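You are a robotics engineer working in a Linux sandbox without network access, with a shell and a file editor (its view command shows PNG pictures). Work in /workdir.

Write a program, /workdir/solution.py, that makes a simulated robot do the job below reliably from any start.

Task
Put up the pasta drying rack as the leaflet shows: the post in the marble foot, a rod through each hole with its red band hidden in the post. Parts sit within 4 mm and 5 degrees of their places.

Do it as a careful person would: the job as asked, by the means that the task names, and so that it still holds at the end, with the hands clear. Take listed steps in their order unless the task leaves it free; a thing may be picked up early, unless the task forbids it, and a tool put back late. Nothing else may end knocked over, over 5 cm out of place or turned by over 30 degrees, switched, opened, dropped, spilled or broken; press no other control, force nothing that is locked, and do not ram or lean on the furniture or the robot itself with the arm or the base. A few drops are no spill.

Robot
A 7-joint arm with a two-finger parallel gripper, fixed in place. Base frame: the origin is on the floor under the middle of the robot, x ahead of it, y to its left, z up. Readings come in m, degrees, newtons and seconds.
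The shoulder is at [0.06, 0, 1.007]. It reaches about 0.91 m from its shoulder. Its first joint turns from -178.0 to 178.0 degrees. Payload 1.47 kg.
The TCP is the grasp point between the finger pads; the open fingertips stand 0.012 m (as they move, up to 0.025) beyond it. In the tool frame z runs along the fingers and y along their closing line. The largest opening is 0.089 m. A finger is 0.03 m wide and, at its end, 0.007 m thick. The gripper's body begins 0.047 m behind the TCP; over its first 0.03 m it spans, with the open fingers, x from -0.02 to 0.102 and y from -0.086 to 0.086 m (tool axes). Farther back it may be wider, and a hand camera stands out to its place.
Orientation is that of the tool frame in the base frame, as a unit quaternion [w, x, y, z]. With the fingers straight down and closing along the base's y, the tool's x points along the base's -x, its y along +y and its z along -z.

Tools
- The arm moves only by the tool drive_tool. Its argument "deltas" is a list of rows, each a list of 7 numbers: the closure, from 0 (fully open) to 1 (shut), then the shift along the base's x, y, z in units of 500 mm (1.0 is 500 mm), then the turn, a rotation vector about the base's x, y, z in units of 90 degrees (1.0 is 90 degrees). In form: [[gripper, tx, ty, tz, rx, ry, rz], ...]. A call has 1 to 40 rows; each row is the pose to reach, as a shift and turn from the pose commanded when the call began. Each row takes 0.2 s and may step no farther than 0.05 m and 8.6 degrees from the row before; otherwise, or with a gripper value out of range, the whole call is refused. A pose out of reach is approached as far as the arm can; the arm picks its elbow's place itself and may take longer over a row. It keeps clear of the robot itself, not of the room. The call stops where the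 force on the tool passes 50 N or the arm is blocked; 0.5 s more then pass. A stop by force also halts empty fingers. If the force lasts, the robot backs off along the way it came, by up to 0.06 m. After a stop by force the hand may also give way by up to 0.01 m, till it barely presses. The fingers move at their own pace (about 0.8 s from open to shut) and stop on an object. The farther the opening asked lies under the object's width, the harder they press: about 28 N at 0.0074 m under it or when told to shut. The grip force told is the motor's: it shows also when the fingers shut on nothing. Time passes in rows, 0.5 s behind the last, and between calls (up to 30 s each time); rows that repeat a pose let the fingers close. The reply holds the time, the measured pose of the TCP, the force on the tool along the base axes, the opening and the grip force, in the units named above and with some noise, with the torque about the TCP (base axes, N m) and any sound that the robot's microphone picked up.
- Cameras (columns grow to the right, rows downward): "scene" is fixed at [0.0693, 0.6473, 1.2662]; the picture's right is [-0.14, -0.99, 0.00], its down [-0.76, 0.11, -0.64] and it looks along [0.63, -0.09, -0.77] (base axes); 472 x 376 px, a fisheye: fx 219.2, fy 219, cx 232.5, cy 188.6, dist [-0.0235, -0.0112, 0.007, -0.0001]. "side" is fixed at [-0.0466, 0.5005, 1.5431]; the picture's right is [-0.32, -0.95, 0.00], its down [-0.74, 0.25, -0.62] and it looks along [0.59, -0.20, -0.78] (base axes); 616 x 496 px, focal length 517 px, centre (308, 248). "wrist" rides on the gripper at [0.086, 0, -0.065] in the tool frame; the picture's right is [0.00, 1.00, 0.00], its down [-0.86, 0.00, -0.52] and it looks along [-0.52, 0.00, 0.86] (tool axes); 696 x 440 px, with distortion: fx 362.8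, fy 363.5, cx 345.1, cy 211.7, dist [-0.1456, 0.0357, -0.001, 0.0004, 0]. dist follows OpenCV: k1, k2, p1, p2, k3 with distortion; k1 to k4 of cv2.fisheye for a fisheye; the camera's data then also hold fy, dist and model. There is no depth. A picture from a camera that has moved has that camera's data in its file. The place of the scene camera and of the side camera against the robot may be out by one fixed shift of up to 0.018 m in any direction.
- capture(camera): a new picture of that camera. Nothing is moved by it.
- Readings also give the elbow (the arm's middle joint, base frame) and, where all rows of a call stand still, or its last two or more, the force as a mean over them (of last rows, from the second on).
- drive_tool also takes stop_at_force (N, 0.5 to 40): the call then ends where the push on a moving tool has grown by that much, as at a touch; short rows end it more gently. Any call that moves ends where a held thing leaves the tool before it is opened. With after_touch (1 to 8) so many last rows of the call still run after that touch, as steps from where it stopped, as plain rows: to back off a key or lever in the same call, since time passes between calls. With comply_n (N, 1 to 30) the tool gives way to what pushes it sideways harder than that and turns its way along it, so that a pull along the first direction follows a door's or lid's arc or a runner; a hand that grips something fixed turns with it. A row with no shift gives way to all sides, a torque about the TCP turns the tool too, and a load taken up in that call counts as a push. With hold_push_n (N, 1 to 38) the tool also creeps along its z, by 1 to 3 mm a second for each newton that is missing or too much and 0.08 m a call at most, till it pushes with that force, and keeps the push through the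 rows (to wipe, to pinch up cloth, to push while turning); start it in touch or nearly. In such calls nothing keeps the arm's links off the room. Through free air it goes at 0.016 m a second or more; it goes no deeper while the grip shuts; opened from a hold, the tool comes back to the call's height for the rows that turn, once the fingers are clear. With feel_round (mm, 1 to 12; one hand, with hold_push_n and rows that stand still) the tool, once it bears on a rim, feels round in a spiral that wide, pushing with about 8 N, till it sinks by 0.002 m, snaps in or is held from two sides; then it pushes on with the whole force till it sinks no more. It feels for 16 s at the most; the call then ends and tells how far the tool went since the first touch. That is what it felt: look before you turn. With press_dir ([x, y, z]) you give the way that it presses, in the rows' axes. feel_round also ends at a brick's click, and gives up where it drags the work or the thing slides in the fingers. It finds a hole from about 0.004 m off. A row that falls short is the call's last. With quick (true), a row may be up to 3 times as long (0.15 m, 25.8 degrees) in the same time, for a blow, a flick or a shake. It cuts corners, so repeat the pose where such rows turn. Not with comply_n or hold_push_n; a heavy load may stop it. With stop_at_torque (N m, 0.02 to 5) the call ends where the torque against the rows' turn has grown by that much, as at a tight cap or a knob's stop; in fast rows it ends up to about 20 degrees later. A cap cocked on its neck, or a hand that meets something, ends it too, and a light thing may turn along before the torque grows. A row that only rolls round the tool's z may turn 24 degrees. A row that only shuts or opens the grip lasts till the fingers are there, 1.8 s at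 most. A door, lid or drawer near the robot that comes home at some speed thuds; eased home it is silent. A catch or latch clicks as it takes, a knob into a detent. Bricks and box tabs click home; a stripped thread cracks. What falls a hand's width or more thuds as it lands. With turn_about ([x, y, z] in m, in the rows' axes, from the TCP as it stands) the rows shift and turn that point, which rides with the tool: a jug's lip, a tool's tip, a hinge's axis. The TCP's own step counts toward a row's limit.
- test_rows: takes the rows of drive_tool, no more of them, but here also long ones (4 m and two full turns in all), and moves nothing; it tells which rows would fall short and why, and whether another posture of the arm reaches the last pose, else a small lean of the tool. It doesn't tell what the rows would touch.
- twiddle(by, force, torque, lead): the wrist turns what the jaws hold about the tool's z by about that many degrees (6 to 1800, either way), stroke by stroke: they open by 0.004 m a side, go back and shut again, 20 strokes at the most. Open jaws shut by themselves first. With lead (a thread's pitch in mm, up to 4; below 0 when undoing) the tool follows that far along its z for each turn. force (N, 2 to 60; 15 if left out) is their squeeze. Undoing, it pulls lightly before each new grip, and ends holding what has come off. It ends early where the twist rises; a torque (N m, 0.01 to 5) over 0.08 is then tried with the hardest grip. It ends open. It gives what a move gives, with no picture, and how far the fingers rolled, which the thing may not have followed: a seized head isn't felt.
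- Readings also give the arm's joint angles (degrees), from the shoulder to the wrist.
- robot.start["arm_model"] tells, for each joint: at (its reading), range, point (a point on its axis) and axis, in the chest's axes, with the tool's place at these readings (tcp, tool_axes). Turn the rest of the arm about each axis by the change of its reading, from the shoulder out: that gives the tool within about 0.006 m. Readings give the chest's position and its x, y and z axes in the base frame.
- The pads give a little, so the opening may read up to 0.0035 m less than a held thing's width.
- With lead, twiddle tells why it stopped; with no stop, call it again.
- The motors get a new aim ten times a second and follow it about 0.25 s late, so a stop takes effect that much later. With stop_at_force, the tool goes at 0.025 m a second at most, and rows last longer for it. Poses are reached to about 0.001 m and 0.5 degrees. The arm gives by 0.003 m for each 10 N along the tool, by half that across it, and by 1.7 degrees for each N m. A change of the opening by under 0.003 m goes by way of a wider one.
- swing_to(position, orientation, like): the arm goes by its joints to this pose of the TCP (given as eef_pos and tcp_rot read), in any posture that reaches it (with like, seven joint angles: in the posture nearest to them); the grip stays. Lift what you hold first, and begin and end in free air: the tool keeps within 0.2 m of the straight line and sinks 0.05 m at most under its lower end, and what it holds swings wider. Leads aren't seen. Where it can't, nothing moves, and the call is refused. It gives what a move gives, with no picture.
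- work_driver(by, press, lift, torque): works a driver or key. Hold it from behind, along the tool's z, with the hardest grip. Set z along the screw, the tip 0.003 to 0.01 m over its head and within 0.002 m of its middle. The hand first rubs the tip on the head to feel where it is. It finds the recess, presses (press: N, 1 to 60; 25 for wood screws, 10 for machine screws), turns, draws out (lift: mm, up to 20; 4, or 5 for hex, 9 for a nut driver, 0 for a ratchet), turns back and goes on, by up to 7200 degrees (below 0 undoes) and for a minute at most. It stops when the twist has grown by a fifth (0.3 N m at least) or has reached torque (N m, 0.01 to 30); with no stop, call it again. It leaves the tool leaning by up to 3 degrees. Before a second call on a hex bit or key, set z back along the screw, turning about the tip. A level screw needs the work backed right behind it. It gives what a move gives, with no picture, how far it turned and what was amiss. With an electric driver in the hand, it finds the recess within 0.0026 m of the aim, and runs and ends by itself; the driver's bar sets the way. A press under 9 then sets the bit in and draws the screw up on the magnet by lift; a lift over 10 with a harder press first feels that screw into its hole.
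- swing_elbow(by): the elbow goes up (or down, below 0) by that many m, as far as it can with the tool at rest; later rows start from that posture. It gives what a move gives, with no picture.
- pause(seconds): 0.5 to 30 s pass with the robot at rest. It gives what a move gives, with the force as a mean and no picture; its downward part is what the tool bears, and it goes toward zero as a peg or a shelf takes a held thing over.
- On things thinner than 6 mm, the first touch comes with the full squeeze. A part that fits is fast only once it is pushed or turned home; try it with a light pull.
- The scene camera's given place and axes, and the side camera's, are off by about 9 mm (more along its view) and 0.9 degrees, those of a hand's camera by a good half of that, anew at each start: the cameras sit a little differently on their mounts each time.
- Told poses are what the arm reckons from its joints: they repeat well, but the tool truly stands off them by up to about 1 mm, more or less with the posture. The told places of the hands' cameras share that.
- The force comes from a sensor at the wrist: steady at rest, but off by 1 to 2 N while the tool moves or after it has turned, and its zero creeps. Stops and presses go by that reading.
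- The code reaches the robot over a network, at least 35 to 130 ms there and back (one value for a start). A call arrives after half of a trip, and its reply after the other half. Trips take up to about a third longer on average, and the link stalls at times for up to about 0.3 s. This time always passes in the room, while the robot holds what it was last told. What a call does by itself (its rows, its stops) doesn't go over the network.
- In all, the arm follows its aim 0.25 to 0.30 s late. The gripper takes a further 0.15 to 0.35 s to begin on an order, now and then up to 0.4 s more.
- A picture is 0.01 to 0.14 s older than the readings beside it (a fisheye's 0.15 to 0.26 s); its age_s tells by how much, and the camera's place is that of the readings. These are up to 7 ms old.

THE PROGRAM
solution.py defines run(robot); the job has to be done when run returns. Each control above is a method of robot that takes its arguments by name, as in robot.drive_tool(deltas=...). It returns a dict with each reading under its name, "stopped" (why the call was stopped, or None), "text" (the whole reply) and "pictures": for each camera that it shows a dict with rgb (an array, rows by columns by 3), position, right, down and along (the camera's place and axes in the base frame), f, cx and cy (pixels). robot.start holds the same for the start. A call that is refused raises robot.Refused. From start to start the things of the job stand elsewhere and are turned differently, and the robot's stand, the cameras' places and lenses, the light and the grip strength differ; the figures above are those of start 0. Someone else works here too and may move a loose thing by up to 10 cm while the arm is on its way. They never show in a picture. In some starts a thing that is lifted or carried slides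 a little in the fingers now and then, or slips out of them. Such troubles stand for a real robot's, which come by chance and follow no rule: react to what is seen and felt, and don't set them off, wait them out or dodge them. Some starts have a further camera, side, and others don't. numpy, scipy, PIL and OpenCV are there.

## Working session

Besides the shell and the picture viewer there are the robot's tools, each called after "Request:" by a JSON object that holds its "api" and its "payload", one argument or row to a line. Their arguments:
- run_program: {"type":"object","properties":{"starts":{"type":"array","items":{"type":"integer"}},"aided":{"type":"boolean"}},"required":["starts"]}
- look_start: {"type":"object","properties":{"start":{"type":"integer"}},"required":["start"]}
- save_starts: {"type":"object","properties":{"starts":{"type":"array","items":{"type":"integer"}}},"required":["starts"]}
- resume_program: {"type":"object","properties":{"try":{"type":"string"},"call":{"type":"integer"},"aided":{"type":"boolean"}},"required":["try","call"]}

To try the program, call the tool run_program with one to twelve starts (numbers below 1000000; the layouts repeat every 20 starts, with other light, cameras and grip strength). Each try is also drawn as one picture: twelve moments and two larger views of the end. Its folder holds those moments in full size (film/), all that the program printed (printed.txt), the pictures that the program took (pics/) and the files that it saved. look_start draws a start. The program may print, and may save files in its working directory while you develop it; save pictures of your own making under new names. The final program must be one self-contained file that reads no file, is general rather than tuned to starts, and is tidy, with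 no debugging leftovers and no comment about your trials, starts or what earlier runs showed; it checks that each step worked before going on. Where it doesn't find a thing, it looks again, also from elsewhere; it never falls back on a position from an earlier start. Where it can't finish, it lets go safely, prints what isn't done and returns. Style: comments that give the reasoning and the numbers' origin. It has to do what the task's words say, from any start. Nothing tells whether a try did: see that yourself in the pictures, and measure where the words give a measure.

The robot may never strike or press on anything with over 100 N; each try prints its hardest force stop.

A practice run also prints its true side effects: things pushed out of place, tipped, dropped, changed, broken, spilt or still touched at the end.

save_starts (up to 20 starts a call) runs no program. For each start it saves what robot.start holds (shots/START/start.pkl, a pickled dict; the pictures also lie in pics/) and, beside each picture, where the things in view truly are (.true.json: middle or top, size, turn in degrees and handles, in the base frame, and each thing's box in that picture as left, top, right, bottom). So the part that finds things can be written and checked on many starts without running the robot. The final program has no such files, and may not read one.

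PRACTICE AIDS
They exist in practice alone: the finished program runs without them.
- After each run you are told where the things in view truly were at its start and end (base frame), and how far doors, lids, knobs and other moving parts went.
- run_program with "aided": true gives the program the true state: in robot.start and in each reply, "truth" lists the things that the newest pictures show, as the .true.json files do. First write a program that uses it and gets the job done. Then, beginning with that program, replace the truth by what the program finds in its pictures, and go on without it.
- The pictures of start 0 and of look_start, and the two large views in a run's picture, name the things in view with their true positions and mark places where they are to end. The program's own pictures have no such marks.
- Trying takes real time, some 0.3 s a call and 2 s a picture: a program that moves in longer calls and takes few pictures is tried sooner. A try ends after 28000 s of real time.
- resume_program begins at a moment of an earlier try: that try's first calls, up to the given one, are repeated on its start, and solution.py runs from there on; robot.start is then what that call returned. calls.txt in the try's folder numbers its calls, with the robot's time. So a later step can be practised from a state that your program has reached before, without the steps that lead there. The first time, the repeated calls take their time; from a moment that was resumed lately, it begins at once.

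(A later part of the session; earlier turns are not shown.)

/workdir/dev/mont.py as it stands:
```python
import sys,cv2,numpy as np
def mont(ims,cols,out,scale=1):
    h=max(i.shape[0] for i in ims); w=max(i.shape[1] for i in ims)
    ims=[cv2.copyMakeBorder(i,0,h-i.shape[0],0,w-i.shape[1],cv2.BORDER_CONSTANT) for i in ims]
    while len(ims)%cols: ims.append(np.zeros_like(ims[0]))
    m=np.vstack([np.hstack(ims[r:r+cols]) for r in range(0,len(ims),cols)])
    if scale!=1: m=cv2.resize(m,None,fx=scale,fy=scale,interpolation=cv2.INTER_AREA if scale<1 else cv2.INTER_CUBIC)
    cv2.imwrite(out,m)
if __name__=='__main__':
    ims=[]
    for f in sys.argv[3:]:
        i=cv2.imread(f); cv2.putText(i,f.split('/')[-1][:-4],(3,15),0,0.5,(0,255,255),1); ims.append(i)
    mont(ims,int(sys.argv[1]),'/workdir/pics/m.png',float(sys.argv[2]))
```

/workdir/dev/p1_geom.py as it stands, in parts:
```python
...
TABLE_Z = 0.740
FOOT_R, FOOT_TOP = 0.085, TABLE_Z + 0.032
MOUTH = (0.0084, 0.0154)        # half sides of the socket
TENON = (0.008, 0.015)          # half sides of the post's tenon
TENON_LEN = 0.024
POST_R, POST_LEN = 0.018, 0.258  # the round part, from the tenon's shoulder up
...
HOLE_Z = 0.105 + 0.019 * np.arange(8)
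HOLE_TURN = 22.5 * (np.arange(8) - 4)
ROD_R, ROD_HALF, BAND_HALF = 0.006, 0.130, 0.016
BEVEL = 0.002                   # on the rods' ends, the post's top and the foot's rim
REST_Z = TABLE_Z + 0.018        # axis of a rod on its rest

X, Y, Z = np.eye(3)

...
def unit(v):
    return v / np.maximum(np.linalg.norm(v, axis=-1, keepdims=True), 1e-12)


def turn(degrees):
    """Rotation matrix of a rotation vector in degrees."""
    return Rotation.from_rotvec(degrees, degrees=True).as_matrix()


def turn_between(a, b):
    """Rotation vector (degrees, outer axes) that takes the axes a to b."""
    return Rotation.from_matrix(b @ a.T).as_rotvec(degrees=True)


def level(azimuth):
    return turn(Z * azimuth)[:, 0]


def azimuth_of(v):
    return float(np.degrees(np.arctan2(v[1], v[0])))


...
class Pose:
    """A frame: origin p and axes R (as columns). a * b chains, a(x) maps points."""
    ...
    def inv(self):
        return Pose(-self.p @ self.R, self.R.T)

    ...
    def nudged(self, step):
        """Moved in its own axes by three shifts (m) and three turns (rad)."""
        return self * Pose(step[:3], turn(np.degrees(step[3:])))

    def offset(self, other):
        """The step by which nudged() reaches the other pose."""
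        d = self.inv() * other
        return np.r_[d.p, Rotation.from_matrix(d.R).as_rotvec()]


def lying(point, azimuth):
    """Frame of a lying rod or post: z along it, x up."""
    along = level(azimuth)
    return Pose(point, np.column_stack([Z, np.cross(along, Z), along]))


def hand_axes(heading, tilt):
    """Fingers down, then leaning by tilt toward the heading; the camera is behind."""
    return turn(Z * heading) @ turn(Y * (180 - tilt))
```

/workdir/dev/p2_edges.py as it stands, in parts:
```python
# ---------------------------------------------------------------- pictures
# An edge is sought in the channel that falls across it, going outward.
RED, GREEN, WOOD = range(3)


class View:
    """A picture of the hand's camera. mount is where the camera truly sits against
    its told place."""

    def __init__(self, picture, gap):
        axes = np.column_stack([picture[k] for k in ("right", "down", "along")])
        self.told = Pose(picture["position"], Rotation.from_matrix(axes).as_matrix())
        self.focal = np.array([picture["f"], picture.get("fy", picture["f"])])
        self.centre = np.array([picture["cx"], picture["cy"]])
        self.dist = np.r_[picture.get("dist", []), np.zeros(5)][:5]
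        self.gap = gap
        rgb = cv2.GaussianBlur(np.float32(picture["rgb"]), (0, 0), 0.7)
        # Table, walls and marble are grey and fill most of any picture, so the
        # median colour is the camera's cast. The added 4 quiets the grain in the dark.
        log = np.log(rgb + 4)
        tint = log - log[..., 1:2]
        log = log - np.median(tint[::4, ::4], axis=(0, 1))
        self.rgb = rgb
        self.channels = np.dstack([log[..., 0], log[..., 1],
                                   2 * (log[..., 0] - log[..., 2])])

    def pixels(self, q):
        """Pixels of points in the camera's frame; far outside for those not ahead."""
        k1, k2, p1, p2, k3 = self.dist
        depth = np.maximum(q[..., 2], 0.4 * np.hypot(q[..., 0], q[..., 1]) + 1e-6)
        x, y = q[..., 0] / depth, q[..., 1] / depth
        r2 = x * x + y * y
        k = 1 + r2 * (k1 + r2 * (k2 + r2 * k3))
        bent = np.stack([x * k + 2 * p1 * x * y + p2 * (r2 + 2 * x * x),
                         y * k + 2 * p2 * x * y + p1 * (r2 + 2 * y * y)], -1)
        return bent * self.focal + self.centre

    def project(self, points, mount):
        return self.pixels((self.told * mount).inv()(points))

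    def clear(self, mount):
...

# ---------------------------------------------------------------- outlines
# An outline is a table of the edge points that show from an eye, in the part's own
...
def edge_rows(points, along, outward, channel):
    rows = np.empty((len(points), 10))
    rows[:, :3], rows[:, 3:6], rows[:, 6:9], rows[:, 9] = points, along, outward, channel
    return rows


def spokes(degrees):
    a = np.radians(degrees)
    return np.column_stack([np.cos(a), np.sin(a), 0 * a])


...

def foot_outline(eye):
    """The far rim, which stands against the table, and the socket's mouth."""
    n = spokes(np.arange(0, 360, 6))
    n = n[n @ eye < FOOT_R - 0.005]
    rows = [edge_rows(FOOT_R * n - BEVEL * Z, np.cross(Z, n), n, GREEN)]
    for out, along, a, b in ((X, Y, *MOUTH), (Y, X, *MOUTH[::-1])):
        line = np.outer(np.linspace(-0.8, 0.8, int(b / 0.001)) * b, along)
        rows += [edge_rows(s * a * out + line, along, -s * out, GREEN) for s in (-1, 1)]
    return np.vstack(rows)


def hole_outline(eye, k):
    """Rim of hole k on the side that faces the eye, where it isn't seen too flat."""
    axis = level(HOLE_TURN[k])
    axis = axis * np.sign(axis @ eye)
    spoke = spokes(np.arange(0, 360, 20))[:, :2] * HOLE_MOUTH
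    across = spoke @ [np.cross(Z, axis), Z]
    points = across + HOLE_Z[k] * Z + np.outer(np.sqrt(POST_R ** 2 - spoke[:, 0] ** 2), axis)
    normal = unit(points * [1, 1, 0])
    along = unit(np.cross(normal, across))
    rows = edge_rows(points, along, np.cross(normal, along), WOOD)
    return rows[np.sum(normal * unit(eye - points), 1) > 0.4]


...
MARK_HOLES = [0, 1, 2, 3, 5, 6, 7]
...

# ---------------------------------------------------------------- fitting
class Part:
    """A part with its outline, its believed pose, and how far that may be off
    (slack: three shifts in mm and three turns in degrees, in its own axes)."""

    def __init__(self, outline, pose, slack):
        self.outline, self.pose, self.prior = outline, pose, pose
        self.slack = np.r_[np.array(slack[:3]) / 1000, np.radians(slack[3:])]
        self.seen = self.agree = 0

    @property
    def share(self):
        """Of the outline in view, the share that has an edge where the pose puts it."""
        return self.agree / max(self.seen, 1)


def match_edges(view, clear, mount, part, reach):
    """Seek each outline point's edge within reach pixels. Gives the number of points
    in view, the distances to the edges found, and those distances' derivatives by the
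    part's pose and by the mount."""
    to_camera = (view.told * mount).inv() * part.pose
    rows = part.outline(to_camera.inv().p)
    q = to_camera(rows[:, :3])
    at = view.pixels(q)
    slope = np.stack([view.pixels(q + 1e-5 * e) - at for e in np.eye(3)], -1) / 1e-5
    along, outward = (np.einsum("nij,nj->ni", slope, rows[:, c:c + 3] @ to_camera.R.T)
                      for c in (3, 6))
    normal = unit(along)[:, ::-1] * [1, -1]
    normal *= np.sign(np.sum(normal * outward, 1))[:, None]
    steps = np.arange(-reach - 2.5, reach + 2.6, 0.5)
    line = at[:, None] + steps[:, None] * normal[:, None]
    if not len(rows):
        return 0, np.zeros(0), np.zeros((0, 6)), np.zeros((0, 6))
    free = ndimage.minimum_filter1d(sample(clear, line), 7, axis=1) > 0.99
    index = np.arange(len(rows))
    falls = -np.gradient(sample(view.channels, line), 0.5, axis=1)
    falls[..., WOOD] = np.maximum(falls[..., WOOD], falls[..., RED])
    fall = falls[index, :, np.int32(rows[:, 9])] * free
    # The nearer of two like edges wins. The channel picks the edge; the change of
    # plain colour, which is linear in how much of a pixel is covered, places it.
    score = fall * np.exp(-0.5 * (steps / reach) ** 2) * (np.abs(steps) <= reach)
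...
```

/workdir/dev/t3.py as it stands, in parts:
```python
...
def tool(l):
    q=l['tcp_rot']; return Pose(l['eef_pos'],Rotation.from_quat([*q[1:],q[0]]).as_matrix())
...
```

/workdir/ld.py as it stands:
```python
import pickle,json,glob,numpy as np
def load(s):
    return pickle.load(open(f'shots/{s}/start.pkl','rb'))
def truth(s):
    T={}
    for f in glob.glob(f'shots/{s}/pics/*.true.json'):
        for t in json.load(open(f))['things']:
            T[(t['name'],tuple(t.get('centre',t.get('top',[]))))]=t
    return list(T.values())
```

```bash
cd /workdir; sed -i 's/^MOUTH = (0.0084, 0.0154) /MOUTH = (0.0082, 0.0152) /' dev/p1_geom.py
cat >> dev/p1_geom.py <<'E'
def between(a, b, count):
    """count poses on the straight way from a to b, ending with b."""
    spin = turn_between(a.R, b.R)
    return [Pose(a.p + f * (b.p - a.p), turn(f * spin) @ a.R)
            for f in np.linspace(0, 1, count + 1)[1:]]


def steps_for(a, b, length, angle):
    return int(max(np.linalg.norm(b.p - a.p) / length,
                   np.linalg.norm(turn_between(a.R, b.R)) / angle)) + 1


def to_segment(points, a, b):
    """Distances of points from the segment a-b."""
    d = b - a
    share = np.sum((points - a) * d, -1, keepdims=True) / np.sum(d * d, -1, keepdims=True)
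    return np.linalg.norm(points - a - np.clip(share, 0, 1) * d, axis=-1)


E
python3 - <<'E'
s=open('/workdir/dev/p2_edges.py').read()
a=s.index('# ---------------------------------------------------------------- outlines'); b=s.index('# ---------------------------------------------------------------- fitting')
out=s[a:b]
a=out.index('def foot_outline'); b=out.index('def hole_outline')
out=out[:a]+'''def rim_outline(eye):
    """The foot's far rim, which stands against the table."""
    n = spokes(np.arange(0, 360, 6))
    n = n[n @ eye < FOOT_R - 0.005]
    return edge_rows(FOOT_R * n - BEVEL * Z, np.cross(Z, n), n, GREEN)


def foot_outline(eye):
    rows = [rim_outline(eye)]
    for out, along, a, b in ((X, Y, *MOUTH), (Y, X, *MOUTH[::-1])):
        line = np.outer(np.linspace(-0.8, 0.8, int(b / 0.001)) * b, along)
        rows += [edge_rows(s * a * out + line, along, -s * out, GREEN) for s in (-1, 1)]
    return np.vstack(rows)


'''+out[b:]
head='''# ---------------------------------------------------------------- pictures
# An edge is sought in the channel that falls across it, going outward.
RED, GREEN, WOOD = range(3)


def tip_depth(gap):
    """How far the fingertips stand beyond the TCP: an arc from shut to open."""
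    return 0.0245 - 0.013 * (gap / FULL_GAP) ** 2


def finger_blocks(gap):
    """Corners (tool frame) of three blocks round one finger: tip, shank and knuckle."""
    y, z = gap / 2, tip_depth(gap)
    return [np.array([(x, y + dy, z - dz) for x in (-0.015, 0.015) for dy in ys for dz in zs])
            for ys, zs in (((0, 0.008), (0, 0.045)), ((0, 0.013), (0.013, 0.045)),
                           ((0.002, 0.021), (0.036, 0.055)))]


def sample(image, pixels):
    """Values of an image at a 2-D array of pixels; 0 outside it."""
    return cv2.remap(np.float32(image), np.float32(pixels), None, cv2.INTER_LINEAR)


class View:
    """A picture of the hand's camera, taken at rest with the tool at the given pose.
    mount.pose is the camera's pose on the tool; all views share it."""

    def __init__(self, picture, tool, gap, mount):
        self.tool, self.gap, self.mount = tool, gap, mount
        self.focal = np.array([picture["f"], picture.get("fy", picture["f"])])
        self.centre = np.array([picture["cx"], picture["cy"]])
        self.dist = np.r_[picture.get("dist", []), np.zeros(5)][:5]
        self.rgb = cv2.GaussianBlur(np.float32(picture["rgb"]), (0, 0), 0.7)
        # Logarithms make edges alike in any light; the 4 quiets the grain in the dark.
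        red, green, blue = np.moveaxis(np.log(self.rgb + 4), -1, 0)
        self.channels = np.dstack([red, green, 2 * (red - blue)])

    @property
    def camera(self):
        return self.tool * self.mount.pose

    def pixels(self, q):
        """Pixels of points in the camera's frame; far outside for those not ahead."""
        k1, k2, p1, p2, k3 = self.dist
        depth = np.maximum(q[..., 2], 0.4 * np.hypot(q[..., 0], q[..., 1]) + 1e-6)
        x, y = q[..., 0] / depth, q[..., 1] / depth
        r2 = x * x + y * y
        k = 1 + r2 * (k1 + r2 * (k2 + r2 * k3))
        bent = np.stack([x * k + 2 * p1 * x * y + p2 * (r2 + 2 * x * x),
                         y * k + 2 * p2 * x * y + p1 * (r2 + 2 * y * y)], -1)
        return bent * self.focal + self.centre

    def project(self, points):
        return self.pixels(self.camera.inv()(points))

    def clear(self):
        """Mask of the pixels that the fingers don't cover."""
        mask = np.ones(self.rgb.shape[:2], np.float32)
        for side in (-1, 1):
            for block in finger_blocks(self.gap):
                corners = self.project(self.tool(block * [1, side, 1]))
                cv2.fillConvexPoly(mask, cv2.convexHull(np.int32(corners)), 0)
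        return mask


'''
tail='''# ---------------------------------------------------------------- fitting
# A shape: its outline, and the cylinder round z (from, to, radius) that it fills.
Shape = namedtuple("Shape", "outline low high radius")
ROD = Shape(rod_outline, -ROD_HALF, ROD_HALF, ROD_R)
POST = Shape(post_outline, -TENON_LEN, POST_LEN, POST_R)
FOOT = Shape(foot_outline, TABLE_Z - FOOT_TOP, 0, FOOT_R)
RIM = FOOT._replace(outline=rim_outline)


class Part:
    """A part and where it is believed to be."""

    def __init__(self, shape, pose, slack=(0.01,) * 6):
        self.shape = shape
        self.expect(pose, slack)

    def expect(self, pose, slack):
        """slack: how far the pose may be off, along (mm) and about (degrees) its axes."""
        self.pose = self.prior = pose
        self.slack = np.r_[np.array(slack[:3]) / 1000, np.radians(slack[3:])]
        self.seen = self.agree = 0
        return self

    @property
    def share(self):
        """Of the outline in view, the share that has an edge where the pose puts it.
        A handful of points proves nothing, so they count as 20 at least."""
        return self.agree / max(self.seen, 20)

    def distance(self, points):
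        """How far points are outside the part."""
        x, y, z = np.moveaxis(self.pose.inv()(points), -1, 0)
        aside = np.hypot(x, y) - self.shape.radius
        beyond = np.maximum(self.shape.low - z, z - self.shape.high)
        return np.where(np.minimum(aside, beyond) > 0, np.hypot(aside, beyond),
                        np.maximum(aside, beyond))

    def hides(self, eye, points):
        """Which points this rod or post covers, or nearly so, as seen from the eye."""
        eye, points = self.pose.inv()(eye), self.pose.inv()(points)
        sight = points - eye
        share = -(sight[:, :2] @ eye[:2]) / np.sum(sight[:, :2] ** 2, 1)
        nearest = eye + np.clip(share, 0, 1)[:, None] * sight
        return to_segment(nearest, self.shape.low * Z,
                          self.shape.high * Z) < self.shape.radius + 0.002


def match_edges(view, clear, part, reach, others):
    """Seek each outline point's edge within reach pixels. Gives the number of points
    in view, the distances to the edges found, and those distances' derivatives by the
    part's pose and by the mount."""
    to_camera = view.camera.inv() * part.pose
    rows = part.shape.outline(to_camera.inv().p)
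    q = to_camera(rows[:, :3])
    at = view.pixels(q)
    slope = np.stack([view.pixels(q + 1e-5 * e) - at for e in np.eye(3)], -1) / 1e-5
    along, outward = (np.einsum("nij,nj->ni", slope, rows[:, c:c + 3] @ to_camera.R.T)
                      for c in (3, 6))
    normal = unit(along)[:, ::-1] * [1, -1]
    normal *= np.sign(np.sum(normal * outward, 1))[:, None]
    steps = np.arange(-reach - 2.5, reach + 2.6, 0.5)
    line = at[:, None] + steps[:, None] * normal[:, None]
    free = ndimage.minimum_filter1d(sample(clear, line), 7, axis=1) > 0.99
    in_view = free[:, len(steps) // 2].copy()
    for other in others:
        if other is not part:
            in_view &= ~other.hides(view.camera.p, part.pose(rows[:, :3]))
    index = np.arange(len(rows))
    falls = -np.gradient(sample(view.channels, line), 0.5, axis=1)
    # Wood is yellower than marble and walls, and brighter than all else.
    falls[..., WOOD] = np.maximum(falls[..., WOOD], falls[..., RED])
    fall = falls[index, :, np.int32(rows[:, 9])] * free
    # The nearer of two like edges wins. The channel picks the edge; the change of
    # plain colour, which is linear in how much of a pixel is covered, places it.
    score = fall * np.exp(-0.5 * (steps / reach) ** 2) * (np.abs(steps) <= reach)
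    peak = np.clip(score.argmax(1), 4, len(steps) - 5)
    change = np.linalg.norm(np.gradient(sample(view.rgb, line), axis=1), axis=2)
    window = peak[:, None] + np.arange(-4, 5)
    weight = change[index[:, None], window]
    weight = np.maximum(weight - 0.5 * weight.max(1, keepdims=True), 0) + 1e-9
    distance = np.sum(weight * steps[window], 1) / weight.sum(1)
    found = in_view & (fall[index, peak] > 0.05)    # 5 % a pixel stands out of the grain
    by_q = np.einsum("ni,nij->nj", normal, slope)
    by_point = by_q @ to_camera.R
    slopes = np.hstack([by_point, np.cross(rows[:, :3], by_point), -by_q, -np.cross(q, by_q)])
    return in_view.sum(), distance[found], slopes[found]


def fit(views, parts, reach, others=(), calibrate=False):
    """Move the parts (to calibrate, also the camera's mount) till their outlines lie on
    the pictures' edges: Gauss-Newton with a shrinking search. others may hide them."""
    unknowns = [*parts, views[0].mount]
    size = 6 * (len(parts) + calibrate)
    clear = [view.clear() for view in views]
    for span in np.round(2 * np.r_[reach, np.geomspace(reach, 2, 6), 2, 2]) / 2:
        stiffness = np.concatenate([u.slack ** -2.0 for u in unknowns])
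        normal = np.diag(stiffness)
        pull = stiffness * np.concatenate([u.pose.offset(u.prior) for u in unknowns])
        for n, part in enumerate(parts):
            part.seen = part.agree = 0
            columns = np.r_[6 * n:6 * n + 6, -6:0]
            for view, mask in zip(views, clear):
                seen, miss, slopes = match_edges(view, mask, part, span, others)
                weighted = slopes.T / (1 + (miss / (0.5 * span)) ** 2) ** 2
                normal[np.ix_(columns, columns)] += weighted @ slopes
                pull[columns] += weighted @ miss
                part.seen += seen
                part.agree += np.sum(np.abs(miss) < 1.2)
        steps = np.linalg.solve(normal[:size, :size], pull[:size])
        for u, step in zip(unknowns, steps.reshape(-1, 6)):
            u.pose = u.pose.nudged(step)
    trace_fit(views, parts)  #DEV


'''
open('/workdir/dev/p2_edges.py','w').write(head+out+tail)
s=open('/workdir/dev/p1_geom.py').read()
s='from collections import namedtuple\n\n'+s.replace('X, Y, Z =','FULL_GAP = 0.089                # the gripper\'s largest opening\n\nX, Y, Z =')
open('/workdir/dev/p1_geom.py','w').write(s)
E
cat > dev/p3_find.py <<'E'
# ---------------------------------------------------------------- finding
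class Plan:
    """A view redrawn from above, as if all in it lay at one height."""

    def __init__(self, view, height, cell):
        camera = view.camera
        ahead = camera.R[:, 2] / -camera.R[2, 2]
        span = np.arange(-0.6, 0.6, cell)
        self.view, self.cell = view, cell
        self.points = (camera.p + (camera.p[2] - height) * ahead
                       + span[:, None, None] * X + span[None, :, None] * Y)
        pixels = view.project(self.points)
        self.valid = sample(view.clear(), pixels) > 0.99
        red, green, wood = np.moveaxis(sample(view.channels, pixels), -1, 0)
        # The least yellow third of a picture is grey (table, walls, marble), so its
        # tint is the camera's cast.
        grey = self.valid & (wood <= np.percentile(wood[self.valid], 35))
        self.bright, self.red, self.wood = (
            np.where(self.valid, c - np.median(c[grey]), 0) for c in (green, red - green, wood))

    def beside(self, image, by):
        """The image as it reads at a shift (m) from each cell."""
        return np.roll(image, -np.int32(np.round(by[:2] / self.cell)), (0, 1))

    def read(self, image, points):
        return sample(image, ((points - self.points[0, 0]) / self.cell)[..., 1::-1])

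    def best(self, score):
        return self.points[np.unravel_index(np.argmax(score), score.shape)]


def grid(along, a, across, b):
    """The 2-D array of shifts a[i] * along + b[j] * across."""
    return np.reshape(a, (-1, 1, 1)) * along + np.reshape(b, (1, -1, 1)) * across


def find_foot(view):
    """The foot is the grey disc that is brighter than what lies round it."""
    plan = Plan(view, FOOT_TOP, 0.003)
    pale = cv2.GaussianBlur(plan.bright - np.maximum(plan.wood - 0.4, 0), (0, 0), 1.5)
    steps = [plan.beside(pale, 0.074 * n) - plan.beside(pale, 0.104 * n)
             for n in spokes(np.arange(0, 360, 15))]
    score = np.sort(steps, 0)[3:12].mean(0)
    for _ in range(3):
        centre = plan.best(score)
        foot = Part(RIM, Pose(centre), (20, 20, 6, 0.01, 0.01, 0.01))
        fit([view], [foot], 12)
        inside = grid(X, np.linspace(-1, 1, 9) * MOUTH[0], Y, np.linspace(-1, 1, 17) * MOUTH[1])
        turned = [foot.pose * Pose(R=turn(Z * a)) for a in range(0, 180, 3)]
        darkest = min(turned, key=lambda pose: sample(view.rgb, view.project(pose(inside))).sum())
        foot = Part(FOOT, darkest, (5, 5, 5, 0.01, 0.01, 10))
        fit([view], [foot], 4)
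        if foot.seen > 50 and foot.share > 0.75:
            return foot
        score[np.linalg.norm(plan.points - centre, axis=-1) < 0.05] = -1
    return None


def find_leaflet(view, foot, outward):
    """The frame of the leaflet's lower edge, x toward its back: the longest step from
    dark to bright beyond the foot."""
    plan = Plan(view, TABLE_Z, 0.003)
    ranges = np.arange(0.11, 0.4, 0.003)
    found = []
    for heading in outward + np.arange(-60, 61, 2):
        lines = grid(level(heading), ranges, level(heading + 90), np.linspace(-0.2, 0.2, 60))
        rise = np.diff(plan.read(plan.bright, foot.pose.p + lines).mean(1))
        found.append((rise.max(), heading, ranges[rise.argmax()]))
    rise, heading, distance = max(found)
    edge = foot.pose.p + distance * level(heading)
    return Pose([*edge[:2], TABLE_Z], turn(Z * heading)) if rise > 0.1 else None


def find_rods(view):
    """Loose rods: a red patch with a strip of wood running through it."""
    plan = Plan(view, REST_Z, 0.002)
    count, _, stats, centres = cv2.connectedComponentsWithStats(np.uint8(plan.red > 0.65))
    wood = np.clip(plan.wood, 0, 0.8) * (plan.red < 0.45)
    rods = []
    for n in range(1, count):
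        if not 25 < stats[n, cv2.CC_STAT_AREA] < 300:     # a band covers 96 cells
            continue
        centre = plan.points[0, 0] + plan.cell * np.r_[centres[n][::-1], 0]
        headings = np.arange(0, 180, 1.0)
        lines = centre + spokes(headings)[:, None] * np.linspace(-0.125, 0.125, 80)[:, None]
        cover = plan.read(wood, lines).mean(1)
        if cover.max() < 0.3:
            continue
        heading = headings[ndimage.gaussian_filter1d(cover, 1.5, mode="wrap").argmax()]
        rod = Part(ROD, lying(centre, heading), (3, 10, 10, 5, 1, 0.01))
        fit([view], [rod], 6)
        if rod.seen > 40 and rod.share > 0.65:
            rods.append(rod)
    return rods


def find_post(view):
    """The lying post: a wooden strip of its width and length, with table on both sides.
    The dark holes then tell which end is its top, and how it is rolled."""
    plan = Plan(view, TABLE_Z + POST_R, 0.003)
    wood = np.float32((plan.wood > 0.55) & (plan.red < 0.45))
    span = plan.cell * np.arange(-50, 51)
    found = []
    for heading in range(0, 180, 2):
        along, across = (np.abs(grid(X, span, Y, span) @ level(heading + a)) for a in (0, 90))
        strip = (along < 0.141) & (across < 0.016)
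        verge = (along < 0.150) & (across < 0.028) & ((across > 0.020) | (along > 0.143))
        score = cv2.filter2D(wood, -1, strip / strip.sum() - 0.5 * verge / verge.sum())
        found.append((score.max(), heading, plan.best(score)))
    score, heading, centre = max(found, key=lambda f: f[0])
    if score < 0.65:
        return None
    rim = POST_R * spokes(HOLE_TURN[MARK_HOLES])
    guesses = []
    for way in (heading, heading + 180):
        for shift in np.arange(-0.012, 0.013, 0.003) - (POST_LEN - TENON_LEN) / 2:
            for roll in range(-90, 90, 6):
                pose = lying(centre, way) * Pose(shift * Z, turn(Z * roll))
                facing = rim @ unit(pose.inv()(view.camera.p) * [1, 1, 0]) / POST_R
                marks = (rim * np.sign(facing)[:, None])[:, None] + np.multiply.outer(
                    np.column_stack([HOLE_Z[MARK_HOLES], [0.08] * 7]), Z)
                hole, plain = sample(view.channels[..., RED], view.project(pose(marks))).T
                guesses.append((np.clip(plain - hole, 0, 1) @ facing ** 2, pose))
    posts = [Part(POST, pose, (3, 10, 10, 5, 0.5, 10))
             for _, pose in sorted(guesses, key=lambda g: -g[0])[:8]]
    fit([view], posts, 6)
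    post = max(posts, key=lambda p: p.share)
    return post if post.seen > 80 and post.share > 0.7 else None


E
cat > dev/p4_arm.py <<'E'
# ---------------------------------------------------------------- the arm
class Setback(Exception):
    """A step didn't work out; the job takes stock and tries again."""


class Chain:
    """The arm's kinematics, for many postures (rows of joint angles) at once."""

    def __init__(self, start):
        model = start["arm_model"]
        chest = Pose(start["chest position"], np.transpose(start["chest axes"]))
        self.at = np.array(model["at"])
        self.low, self.high = np.transpose(model["range"])
        self.points, self.axes = chest(model["point"]), unit(model["axis"] @ chest.R.T)
        self.tool = chest * Pose(
            model["tcp"], Rotation.from_matrix(np.transpose(model["tool_axes"])).as_matrix())
        self.shoulder = self.points[0]

    def place(self, q):
        """The tool's positions and axes, and each joint's point and axis."""
        R, p = np.tile(np.eye(3), (len(q), 1, 1)), np.zeros((len(q), 3))
        points, axes = np.empty((2, len(q), 7, 3))
        for j, (point, axis) in enumerate(zip(self.points, self.axes)):
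            points[:, j], axes[:, j] = p + R @ point, R @ axis
            R = R @ turn(np.outer(q[:, j] - self.at[j], axis))
            p = points[:, j] - R @ point
        return p + R @ self.tool.p, R @ self.tool.R, points, axes

    def solve(self, pose, q, rounds):
        """Postures near q that reach the pose (damped least squares), and which do."""
        for _ in range(rounds):
            p, R, points, axes = self.place(q)
            spin = Rotation.from_matrix(pose.R @ R.transpose(0, 2, 1)).as_rotvec()
            miss = np.hstack([pose.p - p, 0.3 * spin])      # a radian counts as 0.3 m
            J = np.concatenate([np.cross(axes, p[:, None] - points), 0.3 * axes], 2)
            step = J @ np.linalg.solve(J.transpose(0, 2, 1) @ J + 1e-4 * np.eye(6),
                                       miss[..., None])
            step = np.degrees(step[..., 0])
            step /= np.maximum(1, np.abs(step).max(1, keepdims=True) / 25)
            q = np.clip(q + step, self.low, self.high)
        return q, np.linalg.norm(miss, axis=1) < 1e-3


def hand_balls(gap):
    """Balls (x, y, z, radius; tool frame) that fill the hand: measured on pictures of it."""
    y, z = gap / 2, tip_depth(gap)
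    half = [(x, y + 0.0035, z - dz, 0.0045) for x in (-0.011, 0, 0.011) for dz in (0.0045, 0.013)]
    half += [(x, y + 0.006, z - 0.026, 0.008) for x in (-0.009, 0.009)]
    half += [(0, y + 0.010, z - 0.046, 0.016), (0, y + 0.030, z - 0.066, 0.020),
             (0, 0.028, -0.068, 0.028), (0, 0.018, -0.105, 0.037), (0, 0.012, -0.140, 0.042)]
    middle = [(0, 0, -0.068, 0.026), (-0.042, 0, -0.102, 0.026), (0.091, 0, -0.079, 0.023),
              (0.060, 0, -0.105, 0.015), (0, 0, -0.185, 0.052), (0, 0, -0.245, 0.058)]
    return np.vstack([half, np.multiply(half, [1, -1, 1, 1]), middle])


class Room:
    """What the arm has to keep off: the table, the parts and the leaflet."""

    def __init__(self):
        self.parts, self.leaflet = [], None
        self.floor = TABLE_Z + 0.22     # till the table has been seen, keep well over it

    def distance(self, points):
        gaps = [points[..., 2] - self.floor] + [part.distance(points) for part in self.parts]
        if self.leaflet:
            # Its face leans back by 28 degrees, up to 0.265 m over the table.
            back, _, up = np.moveaxis(self.leaflet.inv()(points), -1, 0)
            gaps.append(np.maximum(0.47 * up - 0.88 * back, up - 0.265))
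        return np.min(gaps, 0)


class Arm:
    """The robot: its readings, straight moves, checked swings and pictures."""

    def __init__(self, robot, room):
        self.robot, self.room = robot, room
        self.chain = Chain(robot.start)
        self.dice = np.random.default_rng(0)
        self.load = self.held = None    # the part in the fingers, and its pose in the tool
        self.read(robot.start)
        self.aim = self.pose            # the pose last commanded
        self.closure = float(np.clip(1 - self.gap / FULL_GAP, 0, 1))
        told = robot.start["pictures"]["wrist"]
        axes = np.column_stack([told[k] for k in ("right", "down", "along")])
        camera = Pose(told["position"], Rotation.from_matrix(axes).as_matrix())
        self.mount = Part(None, self.pose.inv() * camera, (4, 4, 6, 0.6, 0.6, 0.6))

    def read(self, reply):
        """Take in a reply; says whether the call was stopped."""
        w, x, y, z = reply["tcp_rot"]
        self.pose = Pose(reply["eef_pos"], Rotation.from_quat([x, y, z, w]).as_matrix())
        self.joints, self.gap = np.array(reply["joint angles"]), reply["finger_gap"]
        self.force = np.array(reply.get("mean force", reply["wrist_force"]))
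        if reply["stopped"]:
            self.aim = self.pose
        if self.load:
            self.load.pose = self.pose * self.held
            if self.gap < self.load.shape.radius:
                raise Setback("the part has left the fingers")
        return bool(reply["stopped"])

    def bearing(self, point):
        return azimuth_of(point - self.chain.shoulder)

    def rest(self):
        self.read(self.robot.pause(seconds=0.5))

    def look(self):
        self.rest()     # the arm settles for half a second, and a picture is a little old
        picture = self.robot.capture(camera="wrist")["pictures"]["wrist"]
        gap = max(self.gap, 2 * self.load.shape.radius if self.load else 0)
        return View(picture, self.pose, gap, self.mount)

    def grip(self, gap):
        self.closure = float(np.clip(1 - gap / FULL_GAP, 0, 1))
        self.read(self.robot.drive_tool(deltas=[[self.closure, 0, 0, 0, 0, 0, 0]] * 2))

    def slide(self, *poses, limit=None, step=0.02):
        """Go straight through the poses; says whether the tool got there without the
        push on it growing by limit (N)."""
        way = [self.aim]
        for pose in poses:
            way += between(way[-1], pose, steps_for(way[-1], pose, step, 5))
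        guard = {"stop_at_force": limit} if limit else {}
        for first in range(1, len(way), 40):
            rows = [[self.closure, *((pose.p - self.aim.p) / 0.5).tolist(),
                     *(turn_between(self.aim.R, pose.R) / 90).tolist()]
                    for pose in way[first:first + 40]]
            self.aim = way[first + len(rows) - 1]
            if self.read(self.robot.drive_tool(deltas=rows, **guard)):
                return False
        return True

    def move(self, *poses, **how):
        """A straight move on which nothing is to be met."""
        if not self.slide(*poses, **how) or np.linalg.norm(self.pose.p - self.aim.p) > 0.006:
            raise Setback("a move fell short")

    def balls(self):
        """The hand as it is now, with its load."""
        balls = hand_balls(self.gap)
        if not self.load:
            return balls
        _, low, high, radius = self.load.shape
        axis = self.held(np.outer(np.linspace(low + radius / 2, high - radius / 2, 14), Z))
        return np.vstack([balls, np.column_stack([axis, [radius] * len(axis)])])

    def clearance(self, q, balls):
        """For each posture: the room left round the hand, and round the arm's links."""
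        p, R, points, axes = self.chain.place(q)
        hand, radii = p[:, None] + balls[:, :3] @ R.transpose(0, 2, 1), balls[:, 3]
        elbow, wrist = points[:, 3:4], points[:, 5:6]
        forearm = wrist - np.array([0, 0.09, 0.18, 0.27])[:, None] * axes[:, 4:5]
        links = np.concatenate([forearm, elbow], 1)
        # The links are about 0.065 m in radius, as is the column under the shoulder.
        top = self.chain.shoulder
        own = np.minimum(to_segment(hand, top - Z, top), to_segment(hand, top, elbow))
        own = np.minimum(own, to_segment(hand, forearm[:, 2:3], elbow))
        own = np.minimum((own - radii).min(1), to_segment(wrist[:, 0], top - Z, top) - 0.08)
        return ((self.room.distance(hand) - radii).min(1),
                np.minimum(self.room.distance(links).min(1), own) - 0.065)

    def postures(self, poses, balls=None):
        """Postures at the first pose from which the tool can go straight on through the
        others, as (strain, joint angles), the easiest first."""
        chain = self.chain
        balls = self.balls() if balls is None else balls
        seeds = self.dice.uniform([-70, -40, -80, 60, -170, -60, -170],
                                  [70, 60, 80, 150, 170, 120, 170], (250, 7))
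        seeds[:, 0] += self.bearing(poses[0].p)
        seeds[:150, 4] /= 3
        q, reached = chain.solve(poses[0], np.vstack([seeds, self.joints]), 30)
        q = first = q[reached]
        if not len(q):
            return []
        way = poses[:1]
        for pose in poses[1:]:
            way += between(way[-1], pose, steps_for(way[-1], pose, 0.04, 10))
        strain = np.zeros(len(q))
        for pose in way:
            q, reached = chain.solve(pose, q, 6)
            spare = np.minimum(q - chain.low, chain.high - q)
            room = self.clearance(q, balls)[1]
            # Wanted: joints 25 degrees off their ends, a bent elbow that isn't swung
            # out, 0.05 m round the links, and a wrist that isn't turned over.
            swing = np.abs(chain.place(q)[3][:, 3, 2])
            here = (np.sum(np.maximum(1 - spare / 25, 0) ** 2, 1) * 3 + swing ** 2
                    + np.maximum(1.5 - q[:, 3] / 40, 0) ** 2 * 4
                    + np.maximum(1 - room / 0.05, 0) ** 2 * 3 + (q[:, 4] / 180) ** 2)
            fine = reached & (room > 0.01) & (spare.min(1) > 4)
            strain = np.maximum(strain, np.where(fine, here, np.inf))
        strain += np.abs(first - self.joints).max(1) / 600
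        return [(strain[n], first[n]) for n in np.argsort(strain) if strain[n] < np.inf]

    def swing_room(self, starts, ends):
        """Least clearance on each swing by the joints. -1 where the tool would stray or
        sink more than swing_to allows, as the robot would then choose a way of its own."""
        q = np.linspace(starts, ends, 40, axis=1)
        room = np.minimum(*self.clearance(q.reshape(-1, 7), self.balls())).reshape(len(q), -1)
        p = self.chain.place(q.reshape(-1, 7))[0].reshape(len(q), -1, 3)
        strays = to_segment(p, p[:, :1], p[:, -1:] + 1e-6).max(1) > 0.18
        sinks = p[:, :, 2].min(1) < np.minimum(p[:, 0, 2], p[:, -1, 2]) - 0.04
        return np.where(strays | sinks, -1, room.min(1))

    def route(self, goal):
        """Postures to swing through, ending with the goal; None if no clear way is found."""
        ends = np.array([self.joints, goal])
        need = min(0.03, np.min(self.clearance(ends, self.balls())) - 0.003)
        if self.swing_room(ends[:1], ends[1:])[0] > need:
            return [goal]
        for stops in (1, 1, 2, 2, 2):
            # Stops on the way are drawn round the direct swing, with the arm raised.
            shares = np.sort(self.dice.uniform(0, 1, (60, stops, 1)), 1)
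            aside = self.dice.normal([0, -15, 0, -15, 0, 20, 0], [15, 15, 15, 15, 20, 25, 20],
                                     (60, stops, 7)) * np.linspace(0.2, 1.5, 60)[:, None, None]
            vias = np.clip(ends[0] + shares * (ends[1] - ends[0]) + aside,
                           self.chain.low + 8, self.chain.high - 8)
            ways = np.concatenate([np.tile(ends[0], (60, 1, 1)), vias,
                                   np.tile(goal, (60, 1, 1))], 1)
            for leg in range(stops + 1):
                if len(ways):
                    ways = ways[self.swing_room(ways[:, leg], ways[:, leg + 1]) > need]
            if len(ways):
                return list(ways[0, 1:])
        return None

    def swing(self, q):
        p, R = (value[0] for value in self.chain.place(q[None])[:2])
        x, y, z, w = Rotation.from_matrix(R).as_quat().tolist()
        reply = self.robot.swing_to(position=p.tolist(), orientation=[w, x, y, z], like=q.tolist())
        self.aim = Pose(p, R)
        if self.read(reply):
            raise Setback("a swing was stopped")

    def travel(self, *options):
        """Swing to the first pose of the easiest option (a list of poses that are to follow
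        one another), and return that option's number."""
        ranked = sorted(((strain, n, q) for n, poses in enumerate(options)
                         for strain, q in self.postures(poses)), key=lambda r: r[0])
        tried = []
        for strain, n, goal in ranked:
            if len(tried) == 6:
                break
            if any(np.abs(goal - other).max() < 25 for other in tried):
                continue
            tried.append(goal)
            way = self.route(goal)
            trace("travel", n, round(strain, 2), np.int32(goal), way and len(way))  #DEV
            if way is None:
                continue
            try:
                for q in way:
                    self.swing(q)
                return n
            except self.robot.Refused:
                continue
        raise Setback("no clear way to the next pose")


E
cat > dev/lib.py <<'E'
import glob,pickle,sys,json
sys.path.insert(0,'/workdir/dev'); sys.path.insert(0,'/workdir')
from mont import mont
def trace(*a): print(*a)
def trace_fit(*a): pass
for f in sorted(glob.glob('/workdir/dev/p[0-9]_*.py')): exec(compile(open(f).read(),f,'exec'))
np.set_printoptions(precision=4,suppress=True,linewidth=200)
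def draw(view,parts,s=2,gain=None,mask=False):
    gain=gain or 230/np.percentile(view.rgb,99.5)
    im=cv2.resize(np.uint8(np.clip(view.rgb[...,::-1]*gain,0,255)),None,fx=s,fy=s,interpolation=cv2.INTER_CUBIC)
    if mask:
        c,_=cv2.findContours(cv2.resize(np.uint8(1-view.clear()),None,fx=s,fy=s,interpolation=0),cv2.RETR_LIST,cv2.CHAIN_APPROX_SIMPLE); cv2.drawContours(im,c,-1,(255,100,0),1)
    for p in parts:
        tc=view.camera.inv()*p.pose
        for u in view.pixels(tc(p.shape.outline(tc.inv().p)[:,:3])):
            if abs(u).max()<3000: cv2.circle(im,tuple(int(round(x)) for x in (u+0.5)*s-0.5),1,(0,255,0) if p.shape.radius<0.01 else (255,0,255),-1)
    return im
def show(pose,ref=None):
    o=(ref or Pose()).offset(pose); return np.round(np.r_[o[:3]*1000,np.degrees(o[3:])],2)
def toolof(l):
    q=l['tcp_rot']; return Pose(l['eef_pos'],Rotation.from_quat([*q[1:],q[0]]).as_matrix())
class Fake:
    class Refused(Exception): pass
    def __init__(s,start): s.start=start
E
cat > dev/t8.py <<'E'
from lib import *
from ld import *
import time
for run,s,name in (('002_start2',2,'over'),('003_start16',16,'o')):
    arm=Arm(Fake(load(s)),Room())
    n,l,r=[x for x in pickle.load(open(f'runs/{run}/log.pkl','rb')) if x[0]==name][0]
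    v=View(r['pictures']['wrist'],toolof(l),l['finger_gap'],arm.mount)
    t=time.time(); f=find_foot(v); print(show(f.pose),f.share,time.time()-t)
    print(show(find_leaflet(v,f,0)),time.time()-t)
    print([(np.round(r.pose.p,3),round(r.share,2)) for r in find_rods(v)],time.time()-t)
    p=find_post(v); print(p and (show(p.pose,lying([0,0,0],0)),p.share),time.time()-t)
    t=time.time(); print(arm.postures([Pose([.4,0,1.2],hand_axes(20,-20))])[:2],time.time()-t)
for s in range(20):
    d=load(s); arm=Arm(Fake(d),Room()); v=View(d['pictures']['wrist'],arm.pose,arm.gap,arm.mount)
    f=find_foot(v); p=find_post(v)
    print(s,f and (show(f.pose)[[0,1,5]],round(f.share,2)),[float(round(r.share,2)) for r in find_rods(v)],p and (p.pose(0.117*Z),round(azimuth_of(p.pose.R[:,2])),p.pose.R[2,1].round(2),round(p.share,2)))
E
python3 dev/t8.py | sed 's/np.float64//g; s/array//g'
```

```text
[520.35  14.38 762.29   0.     0.     0.73] 1.0 0.08783245086669922
[670.87  -6.77 740.     0.     0.    -8.  ] 0.11536979675292969
[(([ 0.407, -0.136,  0.752]), (1.0)), (([ 0.415, -0.18 ,  0.753]), (1.0)), (([ 0.422, -0.224,  0.753]), (1.0)), (([0.424, 0.184, 0.753]), (1.0)), (([ 0.43 , -0.269,  0.752]), (1.0)), (([0.443, 0.225, 0.753]), (1.0)), (([0.461, 0.266, 0.753]), (1.0)), (([0.48 , 0.306, 0.756]), (1.0))] 0.22936701774597168
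(([751.6 , 343.18, 353.94,   0.6 ,  -0.18, -15.25]), (0.9801980198019802)) 0.9277298450469971
[((0.10446750025186191), ([-75.2296, -13.1827,  66.9043,  80.7039,   2.4197, 121.9642, 150.2518])), ((0.1071013935030346), ([-72.845 , -12.002 ,  65.7922,  80.7164,   1.5679, 121.9199, 151.4186]))] 0.04682493209838867
[467.5  -46.01 775.71  -0.     0.     0.31] 1.0 0.06386876106262207
[625.5  -46.01 740.     0.     0.     0.  ] 0.09507155418395996
[(([0.377, 0.254, 0.759]), (1.0)), (([ 0.39 , -0.335,  0.761]), (1.0)), (([ 0.392, -0.289,  0.761]), (1.0)), (([ 0.394, -0.244,  0.762]), (1.0)), (([ 0.395, -0.199,  0.761]), (1.0)), (([0.394, 0.213, 0.759]), (1.0)), (([0.411, 0.17 , 0.76 ]), (1.0)), (([0.428, 0.128, 0.761]), (1.0))] 0.2089390754699707
(([759.8 , 403.96, 296.6 ,  -0.47,   0.27, -18.44]), (0.9292929292929293)) 1.276123046875
[((0.5335301656772655), ([-75.2301, -13.2529,  66.8786,  80.7374,   2.4612, 121.9479, 150.2093])), ((0.5364643749666408), ([-72.781 , -12.0371,  65.7394,  80.7502,   1.5844, 121.9016, 151.4108]))] 0.05471682548522949
0 (([539.42, 407.74,  45.57]), (1.0)) [1.0, 1.0, 0.89, 0.98] None
1 (([464.06,  11.67,  -0.1 ]), (1.0)) [0.94, 1.0, 1.0, 1.0] (([ 0.409 , -0.346 ,  0.7618]), 0, (0.27), (0.98))
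2 (([523.1 ,  12.83,   0.46]), (1.0)) [1.0, 1.0, 1.0, 1.0, 1.0, 1.0, 1.0, 1.0] (([ 0.4725, -0.3438,  0.7548]), 0, (0.26), (0.98))
3 (([ 522.57, -194.41,    0.28]), (1.0)) [1.0, 1.0, 1.0, 1.0, 0.97, 0.99, 0.97, 1.0] None
4 (([469.32, 398.58,  45.57]), (1.0)) [1.0, 1.0, 1.0, 0.99] (([0.6834, 0.1079, 0.7464]), 45, (0.29), (0.93))
5 (([390.36, 402.92,  44.52]), (1.0)) [1.0, 1.0, 1.0, 1.0, 1.0] None
6 None [1.0, 1.0, 0.89] (([0.673 , 0.198 , 0.7648]), 45, (0.26), (0.98))
7 (([ 517.08, -193.69,   -0.01]), (1.0)) [0.97, 0.99, 0.97, 0.97, 1.0, 1.0, 1.0, 1.0] None
8 (([514.63, -37.73,  -0.24]), (1.0)) [1.0, 1.0, 1.0, 0.98, 0.98, 1.0, 1.0] None
9 (([539.25, 408.59,  44.86]), (1.0)) [1.0, 1.0, 1.0, 1.0, 1.0, 1.0, 1.0, 1.0] None
10 (([468.69, 404.37,  45.03]), (1.0)) [1.0, 1.0, 1.0, 1.0] None
11 (([492.21, 299.45,  45.71]), (1.0)) [1.0, 1.0, 0.99, 1.0] None
12 (([469.67, -36.42,   0.07]), (1.0)) [1.0, 1.0, 1.0, 1.0, 0.79] (([ 0.4157, -0.3937,  0.7532]), 0, (0.26), (0.98))
13 (([433.76, 371.61,  45.18]), (1.0)) [1.0, 1.0, 1.0, 1.0, 0.98] None
14 (([537.95, 336.82,  45.69]), (1.0)) [1.0, 1.0, 1.0, 1.0] None
15 (([466.37, -89.8 ,  -0.94]), (1.0)) [1.0, 1.0, 1.0, 1.0, 1.0] None
16 (([466.54, -45.82,  -0.08]), (1.0)) [1.0, 1.0, 1.0, 1.0] None
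17 (([517.28, -97.25,   0.63]), (1.0)) [1.0, 1.0, 1.0, 1.0, 1.0, 1.0] (([ 0.4609, -0.455 ,  0.7626]), 0, (0.27), (0.98))
18 (([568.47, 372.02,  44.71]), (1.0)) [1.0, 1.0, 1.0, 1.0, 1.0] None
19 (([ 509.61, -139.14,    0.65]), (1.0)) [0.91, 1.0, 1.0, 1.0, 0.95, 1.0, 1.0] (([ 0.4552, -0.4972,  0.7659]), 0, (0.27), (0.96))
```

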